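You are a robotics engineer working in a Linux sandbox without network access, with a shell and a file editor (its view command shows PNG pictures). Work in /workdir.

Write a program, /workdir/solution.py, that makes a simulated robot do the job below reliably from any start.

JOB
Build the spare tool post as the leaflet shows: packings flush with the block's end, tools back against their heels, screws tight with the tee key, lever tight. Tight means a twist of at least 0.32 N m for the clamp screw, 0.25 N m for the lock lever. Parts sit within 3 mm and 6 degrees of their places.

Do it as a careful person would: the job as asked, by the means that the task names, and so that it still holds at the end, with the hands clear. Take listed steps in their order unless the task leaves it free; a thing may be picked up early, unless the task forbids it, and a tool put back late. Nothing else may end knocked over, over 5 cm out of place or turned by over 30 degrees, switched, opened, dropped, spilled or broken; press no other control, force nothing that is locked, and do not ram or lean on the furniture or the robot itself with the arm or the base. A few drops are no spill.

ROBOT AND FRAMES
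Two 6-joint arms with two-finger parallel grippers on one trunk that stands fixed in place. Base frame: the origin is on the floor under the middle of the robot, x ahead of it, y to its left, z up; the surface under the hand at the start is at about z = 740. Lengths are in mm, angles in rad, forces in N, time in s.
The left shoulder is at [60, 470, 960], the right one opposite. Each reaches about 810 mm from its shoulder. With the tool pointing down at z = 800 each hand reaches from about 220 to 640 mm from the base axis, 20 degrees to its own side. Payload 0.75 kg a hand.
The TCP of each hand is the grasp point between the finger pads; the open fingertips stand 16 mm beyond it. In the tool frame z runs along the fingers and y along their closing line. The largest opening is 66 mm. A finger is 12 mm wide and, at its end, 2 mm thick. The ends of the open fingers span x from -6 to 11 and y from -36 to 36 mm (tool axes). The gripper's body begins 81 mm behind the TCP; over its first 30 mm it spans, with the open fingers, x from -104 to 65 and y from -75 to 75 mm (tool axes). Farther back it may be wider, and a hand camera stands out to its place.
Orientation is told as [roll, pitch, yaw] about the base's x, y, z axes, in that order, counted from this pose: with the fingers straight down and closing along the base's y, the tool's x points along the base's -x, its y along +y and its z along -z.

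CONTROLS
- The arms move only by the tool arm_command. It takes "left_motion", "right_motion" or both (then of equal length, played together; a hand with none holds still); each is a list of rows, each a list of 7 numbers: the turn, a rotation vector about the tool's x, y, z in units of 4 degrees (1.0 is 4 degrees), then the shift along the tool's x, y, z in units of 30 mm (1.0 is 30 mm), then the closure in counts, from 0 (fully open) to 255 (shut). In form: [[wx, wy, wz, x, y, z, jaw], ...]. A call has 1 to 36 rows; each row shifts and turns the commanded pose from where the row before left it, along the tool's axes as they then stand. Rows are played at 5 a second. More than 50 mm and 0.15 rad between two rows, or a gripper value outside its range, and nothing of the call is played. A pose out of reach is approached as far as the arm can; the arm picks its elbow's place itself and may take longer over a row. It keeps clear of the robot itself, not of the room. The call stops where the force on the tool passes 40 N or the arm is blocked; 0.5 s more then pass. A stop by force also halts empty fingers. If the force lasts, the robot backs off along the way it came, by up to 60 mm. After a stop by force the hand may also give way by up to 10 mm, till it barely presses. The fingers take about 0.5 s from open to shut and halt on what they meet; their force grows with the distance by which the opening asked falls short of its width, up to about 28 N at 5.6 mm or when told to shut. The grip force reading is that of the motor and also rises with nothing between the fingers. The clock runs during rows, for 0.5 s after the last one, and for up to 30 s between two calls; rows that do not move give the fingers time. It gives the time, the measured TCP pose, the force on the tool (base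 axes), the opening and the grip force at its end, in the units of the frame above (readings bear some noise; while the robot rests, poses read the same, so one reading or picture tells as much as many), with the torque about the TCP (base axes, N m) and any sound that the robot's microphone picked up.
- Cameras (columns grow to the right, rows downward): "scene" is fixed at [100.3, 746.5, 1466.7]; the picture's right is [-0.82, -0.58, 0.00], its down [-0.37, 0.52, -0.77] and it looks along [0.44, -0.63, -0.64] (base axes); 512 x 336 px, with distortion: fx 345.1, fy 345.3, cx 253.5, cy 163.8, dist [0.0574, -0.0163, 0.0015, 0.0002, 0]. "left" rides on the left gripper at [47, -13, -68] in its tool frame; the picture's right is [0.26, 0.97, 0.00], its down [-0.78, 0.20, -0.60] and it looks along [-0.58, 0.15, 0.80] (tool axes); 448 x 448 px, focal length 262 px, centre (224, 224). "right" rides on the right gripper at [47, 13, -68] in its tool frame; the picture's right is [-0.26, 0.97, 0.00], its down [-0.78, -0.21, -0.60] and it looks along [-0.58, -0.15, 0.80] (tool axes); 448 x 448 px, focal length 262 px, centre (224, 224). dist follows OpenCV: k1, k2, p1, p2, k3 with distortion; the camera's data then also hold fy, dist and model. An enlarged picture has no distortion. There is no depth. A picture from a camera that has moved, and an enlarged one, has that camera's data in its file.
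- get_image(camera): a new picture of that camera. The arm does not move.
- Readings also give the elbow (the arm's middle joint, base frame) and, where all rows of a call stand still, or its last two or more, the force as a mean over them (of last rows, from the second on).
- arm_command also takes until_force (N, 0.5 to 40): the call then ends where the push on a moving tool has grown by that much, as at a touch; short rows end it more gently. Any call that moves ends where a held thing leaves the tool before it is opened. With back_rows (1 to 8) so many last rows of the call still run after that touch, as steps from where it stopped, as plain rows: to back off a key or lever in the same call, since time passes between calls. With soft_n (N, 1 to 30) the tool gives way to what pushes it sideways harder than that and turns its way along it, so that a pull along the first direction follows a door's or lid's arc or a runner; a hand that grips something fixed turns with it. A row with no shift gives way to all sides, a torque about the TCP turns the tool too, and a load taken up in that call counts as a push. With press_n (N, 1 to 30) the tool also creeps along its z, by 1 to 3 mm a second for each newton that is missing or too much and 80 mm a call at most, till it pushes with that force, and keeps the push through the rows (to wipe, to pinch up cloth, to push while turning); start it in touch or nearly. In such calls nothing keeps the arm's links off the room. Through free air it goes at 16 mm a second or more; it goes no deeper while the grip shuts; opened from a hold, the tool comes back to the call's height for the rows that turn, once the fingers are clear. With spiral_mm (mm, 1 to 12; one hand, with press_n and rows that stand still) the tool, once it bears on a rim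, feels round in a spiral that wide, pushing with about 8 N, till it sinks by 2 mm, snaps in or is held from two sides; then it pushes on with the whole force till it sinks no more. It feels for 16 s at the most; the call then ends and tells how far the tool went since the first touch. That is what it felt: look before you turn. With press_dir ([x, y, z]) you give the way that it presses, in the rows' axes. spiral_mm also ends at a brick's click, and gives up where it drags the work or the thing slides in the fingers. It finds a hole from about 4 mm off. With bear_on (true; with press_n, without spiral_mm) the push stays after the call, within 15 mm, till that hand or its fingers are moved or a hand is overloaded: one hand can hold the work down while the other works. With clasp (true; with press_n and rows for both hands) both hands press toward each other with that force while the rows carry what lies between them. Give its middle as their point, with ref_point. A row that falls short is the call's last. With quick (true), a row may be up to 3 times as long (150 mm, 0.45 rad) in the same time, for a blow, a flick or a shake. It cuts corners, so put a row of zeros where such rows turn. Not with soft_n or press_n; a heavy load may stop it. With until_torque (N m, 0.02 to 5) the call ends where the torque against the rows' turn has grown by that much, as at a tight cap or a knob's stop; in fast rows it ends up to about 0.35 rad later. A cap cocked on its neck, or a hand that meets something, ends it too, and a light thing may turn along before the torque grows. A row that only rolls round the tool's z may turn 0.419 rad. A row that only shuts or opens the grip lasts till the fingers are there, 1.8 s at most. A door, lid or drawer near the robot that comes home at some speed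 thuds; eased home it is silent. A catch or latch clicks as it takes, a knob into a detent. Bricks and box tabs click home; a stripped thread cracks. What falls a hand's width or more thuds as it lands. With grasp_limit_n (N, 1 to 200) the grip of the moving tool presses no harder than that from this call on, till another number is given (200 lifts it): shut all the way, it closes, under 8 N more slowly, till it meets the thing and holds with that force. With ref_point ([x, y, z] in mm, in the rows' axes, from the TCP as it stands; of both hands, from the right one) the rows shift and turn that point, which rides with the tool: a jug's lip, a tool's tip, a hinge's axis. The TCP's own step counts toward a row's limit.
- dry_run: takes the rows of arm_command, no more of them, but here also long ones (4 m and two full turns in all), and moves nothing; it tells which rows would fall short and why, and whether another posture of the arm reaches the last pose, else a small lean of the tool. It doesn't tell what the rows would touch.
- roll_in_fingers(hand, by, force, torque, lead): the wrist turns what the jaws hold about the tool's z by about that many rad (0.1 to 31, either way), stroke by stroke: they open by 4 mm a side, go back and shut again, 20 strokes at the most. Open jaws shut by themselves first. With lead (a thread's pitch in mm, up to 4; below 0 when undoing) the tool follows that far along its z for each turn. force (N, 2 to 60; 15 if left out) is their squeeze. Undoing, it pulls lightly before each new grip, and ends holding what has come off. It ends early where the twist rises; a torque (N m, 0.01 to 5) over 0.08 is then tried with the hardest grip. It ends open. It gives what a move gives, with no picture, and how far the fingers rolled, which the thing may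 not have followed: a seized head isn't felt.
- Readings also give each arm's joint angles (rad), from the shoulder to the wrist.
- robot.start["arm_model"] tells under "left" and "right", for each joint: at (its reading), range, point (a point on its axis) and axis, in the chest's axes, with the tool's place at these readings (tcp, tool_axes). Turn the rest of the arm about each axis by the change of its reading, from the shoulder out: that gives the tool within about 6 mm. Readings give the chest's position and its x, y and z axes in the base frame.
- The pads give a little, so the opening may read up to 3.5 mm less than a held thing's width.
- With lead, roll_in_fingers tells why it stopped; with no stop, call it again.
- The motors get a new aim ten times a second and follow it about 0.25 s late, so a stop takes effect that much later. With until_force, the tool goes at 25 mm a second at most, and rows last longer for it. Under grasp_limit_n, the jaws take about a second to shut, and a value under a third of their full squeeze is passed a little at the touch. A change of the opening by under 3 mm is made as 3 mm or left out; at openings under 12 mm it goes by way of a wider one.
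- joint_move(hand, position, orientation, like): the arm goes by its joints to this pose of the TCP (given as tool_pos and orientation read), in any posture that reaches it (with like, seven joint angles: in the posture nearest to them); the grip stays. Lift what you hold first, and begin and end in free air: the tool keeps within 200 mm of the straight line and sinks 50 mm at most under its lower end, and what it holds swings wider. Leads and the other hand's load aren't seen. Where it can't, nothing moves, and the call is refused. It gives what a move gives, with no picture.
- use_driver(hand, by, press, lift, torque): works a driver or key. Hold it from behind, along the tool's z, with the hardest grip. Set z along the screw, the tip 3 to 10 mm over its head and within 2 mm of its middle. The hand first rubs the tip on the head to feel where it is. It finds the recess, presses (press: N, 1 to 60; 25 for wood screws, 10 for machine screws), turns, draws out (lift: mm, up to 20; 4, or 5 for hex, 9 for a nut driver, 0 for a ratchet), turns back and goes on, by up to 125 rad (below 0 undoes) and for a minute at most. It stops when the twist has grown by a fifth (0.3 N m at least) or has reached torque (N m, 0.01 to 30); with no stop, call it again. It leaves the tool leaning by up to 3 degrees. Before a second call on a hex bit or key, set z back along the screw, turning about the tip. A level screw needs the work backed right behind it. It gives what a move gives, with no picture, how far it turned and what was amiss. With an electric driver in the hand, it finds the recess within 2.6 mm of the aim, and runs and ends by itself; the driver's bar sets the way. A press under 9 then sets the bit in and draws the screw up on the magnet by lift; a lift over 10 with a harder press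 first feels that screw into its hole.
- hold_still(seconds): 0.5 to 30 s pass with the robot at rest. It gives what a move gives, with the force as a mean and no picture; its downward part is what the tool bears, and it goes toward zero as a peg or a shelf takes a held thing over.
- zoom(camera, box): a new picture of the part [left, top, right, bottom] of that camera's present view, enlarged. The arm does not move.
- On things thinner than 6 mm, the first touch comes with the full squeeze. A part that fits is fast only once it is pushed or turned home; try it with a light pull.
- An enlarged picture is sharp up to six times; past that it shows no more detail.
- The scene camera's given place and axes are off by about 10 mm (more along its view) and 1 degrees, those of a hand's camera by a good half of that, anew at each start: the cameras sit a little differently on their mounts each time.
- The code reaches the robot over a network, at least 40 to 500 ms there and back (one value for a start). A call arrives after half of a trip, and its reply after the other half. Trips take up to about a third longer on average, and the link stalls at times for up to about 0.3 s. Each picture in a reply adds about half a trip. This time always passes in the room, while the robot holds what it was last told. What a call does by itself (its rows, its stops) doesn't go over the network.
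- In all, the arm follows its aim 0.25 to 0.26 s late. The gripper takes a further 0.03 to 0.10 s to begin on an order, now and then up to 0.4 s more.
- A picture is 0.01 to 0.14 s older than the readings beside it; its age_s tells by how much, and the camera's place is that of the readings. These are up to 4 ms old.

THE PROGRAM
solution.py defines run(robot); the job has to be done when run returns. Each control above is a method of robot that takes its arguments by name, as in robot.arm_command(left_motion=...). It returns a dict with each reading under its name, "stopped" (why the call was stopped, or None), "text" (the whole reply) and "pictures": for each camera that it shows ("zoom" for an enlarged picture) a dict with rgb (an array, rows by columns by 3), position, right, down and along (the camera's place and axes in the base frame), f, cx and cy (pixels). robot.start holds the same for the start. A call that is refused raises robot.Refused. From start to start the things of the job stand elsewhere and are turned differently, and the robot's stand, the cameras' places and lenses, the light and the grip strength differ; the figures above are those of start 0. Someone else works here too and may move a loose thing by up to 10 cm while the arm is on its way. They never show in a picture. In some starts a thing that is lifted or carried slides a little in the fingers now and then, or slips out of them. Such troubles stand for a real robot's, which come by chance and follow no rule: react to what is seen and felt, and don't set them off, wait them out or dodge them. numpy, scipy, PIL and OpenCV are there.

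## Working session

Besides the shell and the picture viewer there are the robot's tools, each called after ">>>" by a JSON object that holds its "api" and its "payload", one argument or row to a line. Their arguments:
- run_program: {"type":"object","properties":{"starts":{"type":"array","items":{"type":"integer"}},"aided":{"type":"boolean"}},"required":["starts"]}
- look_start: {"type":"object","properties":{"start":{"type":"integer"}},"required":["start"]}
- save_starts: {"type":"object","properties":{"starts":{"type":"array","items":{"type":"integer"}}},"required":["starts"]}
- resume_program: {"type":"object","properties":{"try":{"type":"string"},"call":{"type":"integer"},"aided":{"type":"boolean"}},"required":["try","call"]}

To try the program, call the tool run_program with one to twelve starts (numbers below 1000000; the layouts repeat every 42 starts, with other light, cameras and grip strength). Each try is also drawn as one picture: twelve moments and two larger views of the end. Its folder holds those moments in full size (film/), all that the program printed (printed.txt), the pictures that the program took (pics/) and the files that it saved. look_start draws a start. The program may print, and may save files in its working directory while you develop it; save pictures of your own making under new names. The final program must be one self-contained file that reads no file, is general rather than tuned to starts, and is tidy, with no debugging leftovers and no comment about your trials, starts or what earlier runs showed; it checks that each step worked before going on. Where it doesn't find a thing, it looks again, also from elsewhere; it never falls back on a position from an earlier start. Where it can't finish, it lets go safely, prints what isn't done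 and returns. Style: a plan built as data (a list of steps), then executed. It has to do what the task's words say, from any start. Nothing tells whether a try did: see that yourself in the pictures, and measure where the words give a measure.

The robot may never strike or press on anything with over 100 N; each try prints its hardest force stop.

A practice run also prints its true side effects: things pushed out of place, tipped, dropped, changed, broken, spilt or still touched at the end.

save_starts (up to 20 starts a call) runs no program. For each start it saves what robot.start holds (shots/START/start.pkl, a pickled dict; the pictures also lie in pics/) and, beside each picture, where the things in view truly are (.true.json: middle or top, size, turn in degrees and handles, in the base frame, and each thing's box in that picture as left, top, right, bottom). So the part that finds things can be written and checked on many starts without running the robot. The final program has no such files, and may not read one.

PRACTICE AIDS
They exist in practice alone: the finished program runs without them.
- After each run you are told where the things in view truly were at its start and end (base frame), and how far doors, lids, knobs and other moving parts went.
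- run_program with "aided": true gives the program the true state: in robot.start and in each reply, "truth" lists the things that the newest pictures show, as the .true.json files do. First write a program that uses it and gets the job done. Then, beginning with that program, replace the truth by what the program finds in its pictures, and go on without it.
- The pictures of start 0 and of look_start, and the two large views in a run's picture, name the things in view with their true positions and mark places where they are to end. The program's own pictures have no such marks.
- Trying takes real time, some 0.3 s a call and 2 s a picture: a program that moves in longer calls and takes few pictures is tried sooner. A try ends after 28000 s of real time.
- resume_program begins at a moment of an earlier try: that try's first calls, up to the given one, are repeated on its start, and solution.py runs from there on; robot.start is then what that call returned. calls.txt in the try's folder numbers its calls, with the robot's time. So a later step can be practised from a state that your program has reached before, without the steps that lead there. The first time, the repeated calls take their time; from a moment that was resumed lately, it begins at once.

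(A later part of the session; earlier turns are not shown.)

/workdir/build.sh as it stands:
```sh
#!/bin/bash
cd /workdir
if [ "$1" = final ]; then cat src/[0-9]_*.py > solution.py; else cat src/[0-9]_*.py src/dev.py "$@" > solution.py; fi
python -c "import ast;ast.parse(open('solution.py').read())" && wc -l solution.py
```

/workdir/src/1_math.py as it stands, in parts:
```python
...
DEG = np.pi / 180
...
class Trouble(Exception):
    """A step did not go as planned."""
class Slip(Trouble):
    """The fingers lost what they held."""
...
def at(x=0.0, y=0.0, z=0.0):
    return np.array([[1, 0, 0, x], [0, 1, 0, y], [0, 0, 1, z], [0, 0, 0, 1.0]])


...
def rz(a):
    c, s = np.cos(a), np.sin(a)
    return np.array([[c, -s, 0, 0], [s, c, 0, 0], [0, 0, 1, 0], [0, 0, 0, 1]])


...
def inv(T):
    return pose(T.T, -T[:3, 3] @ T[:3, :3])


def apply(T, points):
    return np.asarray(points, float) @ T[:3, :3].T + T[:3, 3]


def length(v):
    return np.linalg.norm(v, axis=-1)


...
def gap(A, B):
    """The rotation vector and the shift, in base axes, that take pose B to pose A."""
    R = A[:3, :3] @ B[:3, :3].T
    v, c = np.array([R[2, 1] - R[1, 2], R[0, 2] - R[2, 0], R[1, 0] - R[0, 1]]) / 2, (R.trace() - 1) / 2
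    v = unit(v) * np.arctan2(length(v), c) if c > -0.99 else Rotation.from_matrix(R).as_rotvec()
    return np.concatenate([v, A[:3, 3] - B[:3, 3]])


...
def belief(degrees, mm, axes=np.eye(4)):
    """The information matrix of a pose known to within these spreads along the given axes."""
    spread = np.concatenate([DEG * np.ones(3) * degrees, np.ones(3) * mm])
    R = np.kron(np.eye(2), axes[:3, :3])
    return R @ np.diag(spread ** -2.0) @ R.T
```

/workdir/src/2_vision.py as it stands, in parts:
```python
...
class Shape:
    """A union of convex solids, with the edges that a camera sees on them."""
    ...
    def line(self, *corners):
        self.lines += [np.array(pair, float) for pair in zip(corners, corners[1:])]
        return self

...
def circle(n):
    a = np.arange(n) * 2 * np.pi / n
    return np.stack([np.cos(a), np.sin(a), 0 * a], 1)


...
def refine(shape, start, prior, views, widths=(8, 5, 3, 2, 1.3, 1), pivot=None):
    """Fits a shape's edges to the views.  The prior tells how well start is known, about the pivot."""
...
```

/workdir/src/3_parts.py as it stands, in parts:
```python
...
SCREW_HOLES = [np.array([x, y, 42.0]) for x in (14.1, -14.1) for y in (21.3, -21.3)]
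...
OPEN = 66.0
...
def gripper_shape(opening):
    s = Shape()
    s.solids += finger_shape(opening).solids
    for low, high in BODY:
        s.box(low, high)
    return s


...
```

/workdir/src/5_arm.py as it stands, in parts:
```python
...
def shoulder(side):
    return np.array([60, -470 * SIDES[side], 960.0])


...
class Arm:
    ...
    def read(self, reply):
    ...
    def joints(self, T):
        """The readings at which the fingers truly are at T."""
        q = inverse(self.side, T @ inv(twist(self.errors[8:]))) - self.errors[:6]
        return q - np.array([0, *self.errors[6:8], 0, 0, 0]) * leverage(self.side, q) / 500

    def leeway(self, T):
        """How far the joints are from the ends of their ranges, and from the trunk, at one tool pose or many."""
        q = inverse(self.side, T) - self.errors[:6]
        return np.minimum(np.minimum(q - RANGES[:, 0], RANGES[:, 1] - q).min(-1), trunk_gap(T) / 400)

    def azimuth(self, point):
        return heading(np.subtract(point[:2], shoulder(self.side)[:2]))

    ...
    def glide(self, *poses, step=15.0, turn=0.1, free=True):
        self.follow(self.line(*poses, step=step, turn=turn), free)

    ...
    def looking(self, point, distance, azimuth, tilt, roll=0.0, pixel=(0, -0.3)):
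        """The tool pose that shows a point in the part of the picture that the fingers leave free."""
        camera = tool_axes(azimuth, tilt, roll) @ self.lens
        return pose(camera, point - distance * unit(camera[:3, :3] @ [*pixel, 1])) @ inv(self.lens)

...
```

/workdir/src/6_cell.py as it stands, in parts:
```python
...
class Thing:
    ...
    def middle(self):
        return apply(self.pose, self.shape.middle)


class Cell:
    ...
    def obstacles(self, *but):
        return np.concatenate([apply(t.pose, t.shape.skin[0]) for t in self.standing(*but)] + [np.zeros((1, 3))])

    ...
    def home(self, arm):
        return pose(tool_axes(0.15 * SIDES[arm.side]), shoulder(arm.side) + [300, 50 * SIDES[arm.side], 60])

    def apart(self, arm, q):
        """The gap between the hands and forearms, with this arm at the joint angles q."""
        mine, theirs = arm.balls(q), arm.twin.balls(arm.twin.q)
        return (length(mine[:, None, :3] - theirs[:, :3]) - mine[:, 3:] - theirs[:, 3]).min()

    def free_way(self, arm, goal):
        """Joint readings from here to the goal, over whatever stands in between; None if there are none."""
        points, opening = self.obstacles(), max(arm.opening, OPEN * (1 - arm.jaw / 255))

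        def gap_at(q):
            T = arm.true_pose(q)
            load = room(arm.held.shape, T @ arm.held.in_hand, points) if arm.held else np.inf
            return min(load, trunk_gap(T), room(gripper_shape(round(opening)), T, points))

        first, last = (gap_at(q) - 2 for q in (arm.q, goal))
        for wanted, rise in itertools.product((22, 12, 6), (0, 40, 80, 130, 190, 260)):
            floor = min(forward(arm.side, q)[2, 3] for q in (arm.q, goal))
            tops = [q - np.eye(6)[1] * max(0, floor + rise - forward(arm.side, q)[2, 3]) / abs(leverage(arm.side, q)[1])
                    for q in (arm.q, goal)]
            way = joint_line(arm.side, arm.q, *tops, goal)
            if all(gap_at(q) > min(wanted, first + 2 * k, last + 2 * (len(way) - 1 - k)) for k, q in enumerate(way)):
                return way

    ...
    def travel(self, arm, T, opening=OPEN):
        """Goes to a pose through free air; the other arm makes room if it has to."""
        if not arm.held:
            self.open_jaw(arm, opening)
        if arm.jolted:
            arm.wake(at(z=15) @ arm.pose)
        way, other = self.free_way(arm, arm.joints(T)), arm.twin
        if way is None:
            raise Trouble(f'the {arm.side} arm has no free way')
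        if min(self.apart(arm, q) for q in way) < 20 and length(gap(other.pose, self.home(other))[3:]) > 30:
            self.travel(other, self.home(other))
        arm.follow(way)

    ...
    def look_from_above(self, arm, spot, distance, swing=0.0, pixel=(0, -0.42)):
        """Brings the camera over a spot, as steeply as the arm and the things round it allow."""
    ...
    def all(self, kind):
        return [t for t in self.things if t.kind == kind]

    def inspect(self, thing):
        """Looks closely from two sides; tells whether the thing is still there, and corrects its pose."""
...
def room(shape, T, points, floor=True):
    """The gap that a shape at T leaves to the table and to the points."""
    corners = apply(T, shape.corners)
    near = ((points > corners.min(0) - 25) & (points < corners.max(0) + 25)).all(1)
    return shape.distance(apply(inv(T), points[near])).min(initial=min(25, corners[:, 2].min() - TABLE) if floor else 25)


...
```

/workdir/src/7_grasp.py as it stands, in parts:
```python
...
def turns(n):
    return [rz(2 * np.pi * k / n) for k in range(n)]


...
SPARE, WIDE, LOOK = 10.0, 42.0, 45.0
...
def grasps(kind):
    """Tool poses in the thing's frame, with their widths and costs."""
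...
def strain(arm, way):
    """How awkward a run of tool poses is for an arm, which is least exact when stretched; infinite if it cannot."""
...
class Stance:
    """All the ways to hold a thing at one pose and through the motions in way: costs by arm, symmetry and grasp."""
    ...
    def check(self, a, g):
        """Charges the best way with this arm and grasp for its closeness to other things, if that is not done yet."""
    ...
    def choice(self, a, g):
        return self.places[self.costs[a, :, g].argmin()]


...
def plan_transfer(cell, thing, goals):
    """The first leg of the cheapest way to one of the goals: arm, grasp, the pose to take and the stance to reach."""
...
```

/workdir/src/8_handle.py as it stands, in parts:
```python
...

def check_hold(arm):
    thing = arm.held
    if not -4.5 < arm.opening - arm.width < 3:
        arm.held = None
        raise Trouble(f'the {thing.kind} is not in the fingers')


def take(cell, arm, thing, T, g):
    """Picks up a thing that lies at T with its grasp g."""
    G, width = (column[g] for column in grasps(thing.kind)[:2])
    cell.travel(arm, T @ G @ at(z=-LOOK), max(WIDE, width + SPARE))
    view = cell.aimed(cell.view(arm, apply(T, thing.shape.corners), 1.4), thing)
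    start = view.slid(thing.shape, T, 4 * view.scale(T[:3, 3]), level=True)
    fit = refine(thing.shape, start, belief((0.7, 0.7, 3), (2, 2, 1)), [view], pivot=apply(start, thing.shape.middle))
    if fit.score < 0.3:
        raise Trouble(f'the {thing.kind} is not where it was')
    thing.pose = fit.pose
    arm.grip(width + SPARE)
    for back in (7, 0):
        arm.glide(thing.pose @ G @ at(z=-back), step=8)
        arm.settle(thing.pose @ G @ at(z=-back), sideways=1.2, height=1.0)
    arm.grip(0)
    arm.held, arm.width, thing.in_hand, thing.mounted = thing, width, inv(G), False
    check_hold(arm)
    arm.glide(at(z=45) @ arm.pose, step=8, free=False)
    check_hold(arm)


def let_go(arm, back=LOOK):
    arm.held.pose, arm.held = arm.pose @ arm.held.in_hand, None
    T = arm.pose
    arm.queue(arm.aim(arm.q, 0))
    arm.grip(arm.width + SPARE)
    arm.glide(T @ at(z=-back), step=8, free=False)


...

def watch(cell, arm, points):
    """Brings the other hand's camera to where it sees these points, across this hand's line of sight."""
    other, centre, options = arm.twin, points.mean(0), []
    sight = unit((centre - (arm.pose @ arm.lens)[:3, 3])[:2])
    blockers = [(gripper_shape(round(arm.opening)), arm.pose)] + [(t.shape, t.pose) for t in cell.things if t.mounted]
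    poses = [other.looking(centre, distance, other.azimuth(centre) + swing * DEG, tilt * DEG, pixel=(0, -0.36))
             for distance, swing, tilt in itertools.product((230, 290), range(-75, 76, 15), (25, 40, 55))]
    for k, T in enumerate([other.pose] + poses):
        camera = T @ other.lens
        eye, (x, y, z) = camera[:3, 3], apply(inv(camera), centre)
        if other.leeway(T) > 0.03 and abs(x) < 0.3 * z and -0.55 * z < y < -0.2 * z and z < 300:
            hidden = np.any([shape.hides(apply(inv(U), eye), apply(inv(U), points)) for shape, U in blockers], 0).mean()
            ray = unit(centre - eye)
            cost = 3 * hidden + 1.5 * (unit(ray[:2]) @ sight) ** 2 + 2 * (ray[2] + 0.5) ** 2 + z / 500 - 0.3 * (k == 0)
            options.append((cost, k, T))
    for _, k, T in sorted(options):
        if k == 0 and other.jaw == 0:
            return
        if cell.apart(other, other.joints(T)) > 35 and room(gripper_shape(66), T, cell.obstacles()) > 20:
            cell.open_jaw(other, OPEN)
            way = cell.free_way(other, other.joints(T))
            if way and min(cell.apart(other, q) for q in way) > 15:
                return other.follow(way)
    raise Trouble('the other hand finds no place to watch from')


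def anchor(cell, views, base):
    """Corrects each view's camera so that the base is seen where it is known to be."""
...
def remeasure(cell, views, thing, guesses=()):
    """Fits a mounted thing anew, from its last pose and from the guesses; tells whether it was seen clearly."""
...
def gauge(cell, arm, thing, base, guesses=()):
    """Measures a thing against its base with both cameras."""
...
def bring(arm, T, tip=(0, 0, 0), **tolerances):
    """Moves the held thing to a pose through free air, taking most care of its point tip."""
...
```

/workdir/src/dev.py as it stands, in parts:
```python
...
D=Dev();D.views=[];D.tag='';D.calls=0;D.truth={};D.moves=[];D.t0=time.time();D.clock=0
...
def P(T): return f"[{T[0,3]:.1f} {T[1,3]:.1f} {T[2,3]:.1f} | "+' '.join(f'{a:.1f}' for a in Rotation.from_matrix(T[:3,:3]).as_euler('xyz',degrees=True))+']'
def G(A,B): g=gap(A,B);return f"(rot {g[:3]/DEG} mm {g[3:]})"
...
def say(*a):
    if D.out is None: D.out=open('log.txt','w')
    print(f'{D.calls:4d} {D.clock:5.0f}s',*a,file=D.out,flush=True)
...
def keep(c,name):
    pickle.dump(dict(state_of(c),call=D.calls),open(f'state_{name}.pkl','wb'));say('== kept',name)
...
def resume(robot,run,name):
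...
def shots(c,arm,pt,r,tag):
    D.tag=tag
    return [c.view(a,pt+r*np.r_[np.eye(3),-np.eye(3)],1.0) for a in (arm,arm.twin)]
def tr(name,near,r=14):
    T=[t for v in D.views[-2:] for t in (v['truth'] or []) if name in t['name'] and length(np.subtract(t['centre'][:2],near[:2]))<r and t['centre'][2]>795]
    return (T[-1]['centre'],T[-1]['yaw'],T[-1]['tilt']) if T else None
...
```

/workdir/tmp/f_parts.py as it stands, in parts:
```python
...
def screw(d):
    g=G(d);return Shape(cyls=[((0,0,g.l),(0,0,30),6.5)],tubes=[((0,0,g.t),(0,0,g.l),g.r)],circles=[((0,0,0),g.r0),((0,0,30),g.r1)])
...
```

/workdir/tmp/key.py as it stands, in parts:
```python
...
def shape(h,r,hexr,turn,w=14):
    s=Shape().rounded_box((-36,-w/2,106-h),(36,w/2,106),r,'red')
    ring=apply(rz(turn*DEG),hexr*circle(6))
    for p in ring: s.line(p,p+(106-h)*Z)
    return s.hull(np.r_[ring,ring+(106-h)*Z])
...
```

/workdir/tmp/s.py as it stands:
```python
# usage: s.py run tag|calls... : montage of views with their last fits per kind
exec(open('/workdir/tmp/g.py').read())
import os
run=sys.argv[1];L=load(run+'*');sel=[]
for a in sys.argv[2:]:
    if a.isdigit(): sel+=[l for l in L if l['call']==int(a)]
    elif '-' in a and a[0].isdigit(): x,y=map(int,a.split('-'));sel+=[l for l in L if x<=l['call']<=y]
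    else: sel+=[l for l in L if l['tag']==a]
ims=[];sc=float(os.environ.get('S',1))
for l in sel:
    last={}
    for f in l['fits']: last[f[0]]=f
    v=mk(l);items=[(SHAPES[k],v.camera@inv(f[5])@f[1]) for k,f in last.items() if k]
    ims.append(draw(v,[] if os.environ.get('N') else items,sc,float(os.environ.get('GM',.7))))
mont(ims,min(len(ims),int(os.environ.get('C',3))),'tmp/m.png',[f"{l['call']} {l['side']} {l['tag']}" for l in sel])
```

```bash
cd /workdir && cat >> src/9_turn.py <<'E'


# ---------------------------------------------------------------- the key

SOCKET = Shape().line(*3.53 * circle(6), 3.53 * X)


def find_socket(cell, screw):
    """The pose of the hexagon in a screw's head, by a look from above."""
    block, top = cell.all('block')[0], apply(screw.pose, 30 * Z)
    arm = min(cell.arms, key=lambda a: length(top - shoulder(a.side)) + 1000 * bool(a.held))
    for swing in (0, 0.6, -0.6):
        if cell.look_from_above(arm, top, 170, swing):
            view = cell.view(arm, np.concatenate([apply(block.pose, block.shape.corners), [top]]), 1.0)
            view.target = top
            anchor(cell, [view], cell.slide)
            if remeasure(cell, [view], block):
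                anchor(cell, [view], block)
            remeasure(cell, [view], screw)
            top = apply(screw.pose, 30 * Z)
            fit = max((refine(SOCKET, at(*top) @ rz(a * DEG), belief((0.1, 0.1, 5), (0.5, 0.5, 0.2)), [view], (5, 3, 2, 1.3, 1))
                       for a in range(0, 60, 10)), key=lambda f: f.score)
            if fit.score > 0.7:
                return fit.pose
    raise Trouble('the socket of the screw is not seen')
E
cat > exp/x13.py <<'E'
def experiment(robot):
    c=resume(robot,'038_start0','in0')
    s=[t for t in c.all('screw') if t.mounted][0];hole=SCREW_HOLES[0];block=c.all('block')[0]
    key=c.all('key')[0];say(c.inspect(key))
    L,R=c.arms
    S=find_socket(c,s);say(P(S),tr('screw',s.middle))
    st=Stance(c,key,S@at(z=-4),[at(z=10),at(z=25)],turns(6));st.costs[0]=np.inf
    arm,g,T,end=plan_transfer(c,key,[st]);say(arm.side,g,P(grasps('key')[0][g]),end is st)
    take(c,arm,key,T,g);say(arm.opening)
    T=end.choice(1,g)@at(z=4)
    c.travel(arm,at(z=15)@T@inv(key.in_hand))
    gauge(c,arm,key,block);say(G(key.pose,at(z=15)@T))
    bring(arm,at(z=4)@T)
    c.T=T;keep(c,'key')
    tip=T[:3,3]
    for sw,tl in((-40,40),(40,40),(0,30)):
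        U=L.looking(tip,170,L.azimuth(tip)+sw*DEG,tl*DEG)
        say(sw,L.leeway(U),c.apart(L,L.joints(U)),room(gripper_shape(66),U,c.obstacles()))
        if L.leeway(U)>.03 and c.apart(L,L.joints(U))>20 and room(gripper_shape(66),U,c.obstacles())>10:
            c.travel(L,U);D.tag='tip';c.view(L,tip+20*np.r_[np.eye(3),-np.eye(3)],1.0)
    D.tag='tip';c.view(R)
E
./build.sh exp/x13.py
```

```text
1827 solution.py
```

>>> {"api": "resume_program", "payload": {
  "try": "038_start0",
  "call": 474,
  "aided": true
}}

```text
start 0: the program ran to its end; ended at 1126 s after 17 calls; force stops 0; side effects: tp key is still touched; picture: runs/043_start0/film.png
truly, at the start (base frame, mm): bronze pivot sleeve middle [442.0, 23.0, 764.0], turned 88.0 degrees; seating ring middle [723.0, 318.0, 744.0], turned 32.0 degrees; slotted tool block middle [529.0, 233.0, 761.0], turned 90.0 degrees; heeled packing middle [431.0, 447.0, 748.0], turned -113.0 degrees; green lathe tool middle [679.0, 426.0, 746.0], turned -100.0 degrees; heeled packing middle [402.0, 303.0, 748.0], turned 177.0 degrees; green lathe tool middle [540.0, 388.0, 746.0], turned -107.0 degrees; tall post collar middle [542.0, -382.0, 754.0], turned 34.0 degrees; brass thrust washer middle [659.0, -107.0, 762.0], turned -126.0 degrees; clamp screw middle [412.0, -49.0, 745.0], turned -64.0 degrees; clamp screw middle [546.0, -171.0, 745.0], turned -115.0 degrees; clamp screw middle [367.0, -268.0, 745.0], turned 87.0 degrees; clamp screw middle [370.0, -354.0, 745.0], turned 96.0 degrees; lock lever middle [650.0, -264.0, 751.0], turned -16.0 degrees; screw block middle [450.0, -280.0, 751.0], turned -90.0 degrees; washer peg middle [659.0, -107.0, 752.0], turned -126.0 degrees
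truly, at the end (base frame, mm): bronze pivot sleeve middle [560.0, 30.0, 818.0], turned 119.0 degrees; seating ring middle [560.0, 30.0, 798.0], turned -90.0 degrees; slotted tool block middle [560.0, 30.0, 823.0], turned 90.0 degrees; heeled packing middle [574.0, 9.0, 820.0], turned 91.0 degrees; green lathe tool middle [558.0, 8.0, 823.0], turned 91.0 degrees; heeled packing middle [548.0, 51.0, 820.0], turned -89.0 degrees; green lathe tool middle [564.0, 51.0, 823.0], turned -89.0 degrees; tall post collar middle [542.0, -382.0, 754.0], turned 34.0 degrees; brass thrust washer middle [659.0, -107.0, 762.0], turned -126.0 degrees; clamp screw middle [412.0, -49.0, 745.0], turned -64.0 degrees; clamp screw middle [575.0, 51.0, 852.0], turned 74.0 degrees; clamp screw middle [367.0, -268.0, 745.0], turned 87.0 degrees; clamp screw middle [370.0, -354.0, 745.0], turned 96.0 degrees; lock lever middle [650.0, -264.0, 751.0], turned -16.0 degrees; red tee key middle [419.0, -510.0, 821.0], turned -151.0 degrees; screw block middle [450.0, -280.0, 751.0], turned -90.0 degrees
```

```bash
cd /workdir && A=1 ./L | cut -c1-420; S=0.9 C=4 python tmp/s.py 043 take gauge tip
```

```text
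/workdir/runs/043_start0
 478 1088s inspect key True [687.3 -358.6 743.2 | -0.1 0.2 -65.3] (rot [-0.26 0. -0.45] mm [ 1.87 -0.39 -2.22])
 478 1088s True
 480 1094s [569.4 51.9 866.6 | 0.0 0.0 41.2] ([575.0, 51.0, 852.0], 74.0, 0)
 480 1094s right 127 [3.6 6.2 56.1 | -180.0 67.5 60.0] False
 490 1121s take key right moved (rot [-0.01 -0.52 0.64] mm [0.5 0.05 0.74]) opening 4.8 of 6 tilt 68 score 0.63
 490 1121s 4.8
 491 1126s Traceback (most recent call last):
 File "solution.py", line 1764, in run
 try: experiment(robot)
 ~~~~~~~~~~^^^^^^^
 File "solution.py", line 1818, in experiment
 gauge(c,arm,key,block);say(G(key.pose,at(z=15)@T))
 ~~~~~^^^^^^^^^^^^^^^^^
 File "solution.py", line 1779, in g
 try: r=f(*a,**k)
 ~^^^^^^^^
 File "solution.py", line 1435, in gauge
 watch(cell, arm, points[::max(1, len(points) // 24)])
 ~~~~~^^^^^^^^^^^^^^^^^^^^^^^^^^^^^^^^^^^^^^^^^^^^^^^^
 File "solution.py", line 1408, in watch
 raise Trouble('the other hand finds no place to watch from')
<run_path>.Trouble: the other hand finds no place to watch from

 491 1126s real 26 cpu 4
```

View /workdir/tmp/m.png

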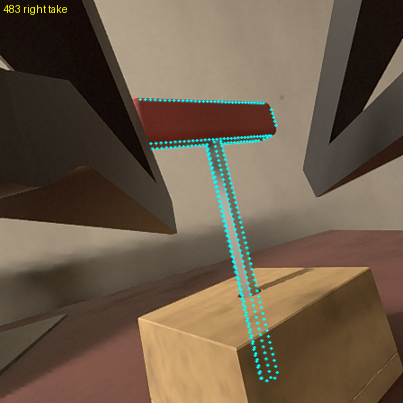

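```bash
cd /workdir && python - <<'E'
p='/workdir/src/8_handle.py';s=open(p).read()
s=s.replace('''def take(cell, arm, thing, T, g):
    """Picks up a thing that lies at T with its grasp g."""''','''def close_on(cell, arm, thing, T, g):
    """Shuts the fingers on a thing that is at T, with its grasp g."""''')
s=s.replace('''    arm.held, arm.width, thing.in_hand, thing.mounted = thing, width, inv(G), False
    check_hold(arm)
    arm.glide(''','''    check_grip(arm, thing, width)
    arm.held, arm.width, thing.in_hand, thing.mounted = thing, width, inv(G), False


def take(cell, arm, thing, T, g):
    close_on(cell, arm, thing, T, g)
    arm.glide(''')
s=s.replace('''def check_hold(arm):
    thing = arm.held
    if not -4.5 < arm.opening - arm.width < 3:
        arm.held = None
        raise Trouble(f'the {thing.kind} is not in the fingers')
''','''def check_grip(arm, thing, width):
    if not -4.5 < arm.opening - width < 3:
        arm.held = None
        raise Slip(f'the {thing.kind} is not in the fingers')


def check_hold(arm):
    check_grip(arm, arm.held, arm.width)
''')
s=s.replace('''def let_go(arm, back=LOOK):
    arm.held.pose, arm.held = arm.pose @ arm.held.in_hand, None
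''','''def let_go(arm, back=LOOK):
    if arm.held is not arm.twin.held:
        arm.held.pose = arm.pose @ arm.held.in_hand
    arm.held = None
''')
s=s.replace('''def watch(cell''','''def hand_over(cell, giver, costs):
    """Passes the held thing to the other hand, which takes it with the cheapest grasp that can be had."""
    taker, thing, points = giver.twin, giver.held, cell.obstacles()
    G, widths, _ = grasps(thing.kind)
    skin = apply(inv(thing.in_hand), gripper_shape(round(giver.width + SPARE)).skin[0])
    wanted = [g for g in np.flatnonzero(costs < np.inf) if all(
        room(gripper_shape(WIDE), G[g] @ at(z=-back), skin, floor=False) > 7 for back in (0, 20, LOOK))]
    places = np.array([at(x, y, z) @ turn for x in (410, 480) for y in range(-210, 211, 70) for z in (830, 910)
                       for turn in turns(24)])
    holds, takes = places @ inv(thing.in_hand), places[:, None] @ G[wanted]
    total = strain(giver, [holds, holds @ at(z=-LOOK)])[:, None] + strain(taker, [takes, takes @ at(z=-LOOK)]) + costs[wanted]
    total += 2 * (length(places[:, None, :2, 3] - cell.slide.middle[:2]) < 130) + places[:, None, 2, 3] / 200
    for k, w in zip(*np.unravel_index(np.argsort(total, None)[:min(300, (total < np.inf).sum())], total.shape)):
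        if min(room(thing.shape, places[k], points), *[room(gripper_shape(WIDE), T, points) for T in (holds[k], takes[k, w])]) > 20:
            cell.travel(giver, holds[k])
            close_on(cell, taker, thing, giver.pose @ thing.in_hand, wanted[w])
            let_go(giver, 70)
            return check_hold(taker)
    raise Trouble(f'the hands cannot pass the {thing.kind}')


def watch(cell''')
open(p,'w').write(s)
p='/workdir/src/6_cell.py';s=open(p).read()
s=s.replace('''        points, opening = self.obstacles(), max(arm.opening, OPEN * (1 - arm.jaw / 255))
''','''        points, opening, other = self.obstacles(), max(arm.opening, OPEN * (1 - arm.jaw / 255)), arm.twin
        if other.held:
            points = np.concatenate([points, apply(other.pose, gripper_shape(round(other.opening)).skin[0]),
                                     apply(other.pose @ other.held.in_hand, other.held.shape.skin[0])])
''')
s=s.replace('''        if min(self.apart(arm, q) for q in way) < 20 and length(gap(other.pose, self.home(other))[3:]) > 30:
''','''        away = other.held or length(gap(other.pose, self.home(other))[3:]) < 30
        if not away and min(self.apart(arm, q) for q in way) < 20:
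''')
open(p,'w').write(s)
E
cat > exp/x13.py <<'E'
def experiment(robot):
    c=resume(robot,'038_start0','in0')
    s=[t for t in c.all('screw') if t.mounted][0];hole=SCREW_HOLES[0];block=c.all('block')[0]
    key=c.all('key')[0];say(c.inspect(key));c.key_home=key.pose
    L,R=c.arms
    S=find_socket(c,s);say(P(S),tr('screw',s.middle))
    GG,W,_=grasps('key')
    s0=Stance(c,key,key.pose);cost=s0.costs[1].min(0)+np.where((W<10)&(GG[:,2,3]<66),0,np.inf);g=cost.argmin()
    while not s0.check(1,g): cost=s0.costs[1].min(0)+np.where((W<10)&(GG[:,2,3]<66),0,np.inf);g=cost.argmin()
    take(c,R,key,s0.choice(1,g),g)
    tilt=np.arccos(-GG[:,2,2])/DEG
    hand_over(c,R,np.where((W>10)&(abs(tilt-52.5)<1)&(GG[:,2,0]<0),0,np.inf))
    say('passed',L.opening,P(key.in_hand));D.tag='ho';shots(c,L,key.middle,60,'ho')
    Ts=[S@rz(k*60*DEG) for k in range(6)];T=min(Ts,key=lambda T:strain(L,[T@inv(key.in_hand)]))
    say([float(strain(L,[T@inv(key.in_hand)])) for T in Ts])
    c.travel(L,at(z=15)@T@inv(key.in_hand))
    gauge(c,L,key,block);say(G(key.pose,at(z=15)@T))
    bring(L,at(z=4)@T)
    c.T=T;keep(c,'key')
    tip=T[:3,3]
    for sw,tl in((-40,50),(40,50),(0,50),(0,30)):
        U=R.looking(tip,170,R.azimuth(tip)+sw*DEG,tl*DEG)
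        say(sw,R.leeway(U),c.apart(R,R.joints(U)),room(gripper_shape(66),U,c.obstacles()))
        if R.leeway(U)>.03 and c.apart(R,R.joints(U))>0 and room(gripper_shape(66),U,c.obstacles())>10:
            c.travel(R,U);D.tag='tip';c.view(R,tip+20*np.r_[np.eye(3),-np.eye(3)],1.0)
    D.tag='tip';c.view(L)
E
./build.sh exp/x13.py
```

```text
1866 solution.py
```

>>> {"api": "resume_program", "payload": {
  "try": "038_start0",
  "call": 474,
  "aided": true
}}

```text
start 0: the program ran to its end; ended at 1183 s after 43 calls; force stops 0; side effects: tp key is still touched; picture: runs/044_start0/film.png
truly, at the start (base frame, mm): bronze pivot sleeve middle [442.0, 23.0, 764.0], turned 88.0 degrees; seating ring middle [723.0, 318.0, 744.0], turned 32.0 degrees; slotted tool block middle [529.0, 233.0, 761.0], turned 90.0 degrees; heeled packing middle [431.0, 447.0, 748.0], turned -113.0 degrees; green lathe tool middle [679.0, 426.0, 746.0], turned -100.0 degrees; heeled packing middle [402.0, 303.0, 748.0], turned 177.0 degrees; green lathe tool middle [540.0, 388.0, 746.0], turned -107.0 degrees; tall post collar middle [542.0, -382.0, 754.0], turned 34.0 degrees; brass thrust washer middle [659.0, -107.0, 762.0], turned -126.0 degrees; clamp screw middle [412.0, -49.0, 745.0], turned -64.0 degrees; clamp screw middle [546.0, -171.0, 745.0], turned -115.0 degrees; clamp screw middle [367.0, -268.0, 745.0], turned 87.0 degrees; clamp screw middle [370.0, -354.0, 745.0], turned 96.0 degrees; lock lever middle [650.0, -264.0, 751.0], turned -16.0 degrees; screw block middle [450.0, -280.0, 751.0], turned -90.0 degrees; washer peg middle [659.0, -107.0, 752.0], turned -126.0 degrees
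truly, at the end (base frame, mm): bronze pivot sleeve middle [560.0, 30.0, 818.0], turned 119.0 degrees; slotted tool block middle [560.0, 30.0, 823.0], turned 90.0 degrees; heeled packing middle [574.0, 9.0, 820.0], turned 91.0 degrees; green lathe tool middle [558.0, 8.0, 823.0], turned 91.0 degrees; heeled packing middle [548.0, 51.0, 820.0], turned -89.0 degrees; green lathe tool middle [564.0, 51.0, 823.0], turned -89.0 degrees; brass thrust washer middle [659.0, -107.0, 762.0], turned -126.0 degrees; clamp screw middle [412.0, -49.0, 745.0], turned -64.0 degrees; clamp screw middle [575.0, 51.0, 852.0], turned 74.0 degrees; lock lever middle [650.0, -264.0, 751.0], turned -16.0 degrees; red tee key middle [574.0, 51.0, 923.0], turned 161.0 degrees; tool post leaflet middle [870.0, -11.0, 873.0], turned -92.0 degrees; screw block middle [450.0, -280.0, 751.0], turned -90.0 degrees; packing rest middle [450.0, 360.0, 747.0], turned -90.0 degrees
```

```bash
cd /workdir && A=1 ./L | cut -c1-420; S=0.9 C=4 python tmp/s.py 044 ho gauge tip
```

```text
/workdir/runs/044_start0
 478 1088s inspect key True [687.9 -359.1 744.8 | 0.4 -0.2 -65.4] (rot [-0.4 -0.59 -0.52] mm [ 2.48 -0.83 -0.67])
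 478 1088s True
 480 1094s [569.6 51.7 866.3 | 0.0 0.0 41.0] ([575.0, 51.0, 852.0], 74.0, 0)
 492 1124s take key right moved (rot [0.07 0.34 0.76] mm [-5.65 1.69 -2.1 ]) opening 4.8 of 6 tilt 68 score 0.67
 505 1160s passed 12.9 [80.6 -0.0 68.7 | 180.0 52.5 -0.0]
 507 1160s [inf, 3.748062740369911, 1.9599489453060772, inf, inf, inf]
 511 1172s gauge [[('slide', 0.0, 0), ('block', 0.0, 0), ('key', 0.71, 392)], [('slide', 0.88, 10), ('block', 0.0, 0), ('key', 0.71, 392)]]
 511 1172s (rot [ 0.03 0.73 -0.86] mm [-0.51 0.3 -0.1 ])
 514 1179s == kept key
 514 1179s -40 0.19443333743845181 -67.41143576858218 25.0
 514 1179s 40 0.17221683565810242 25.939710686808255 25.0
 516 1182s 0 0.04984185336298963 -13.171869446904381 25.0
 516 1182s 0 0.026195570626283304 -49.78938709602454 25.0
 517 1182s real 61 cpu 4
```

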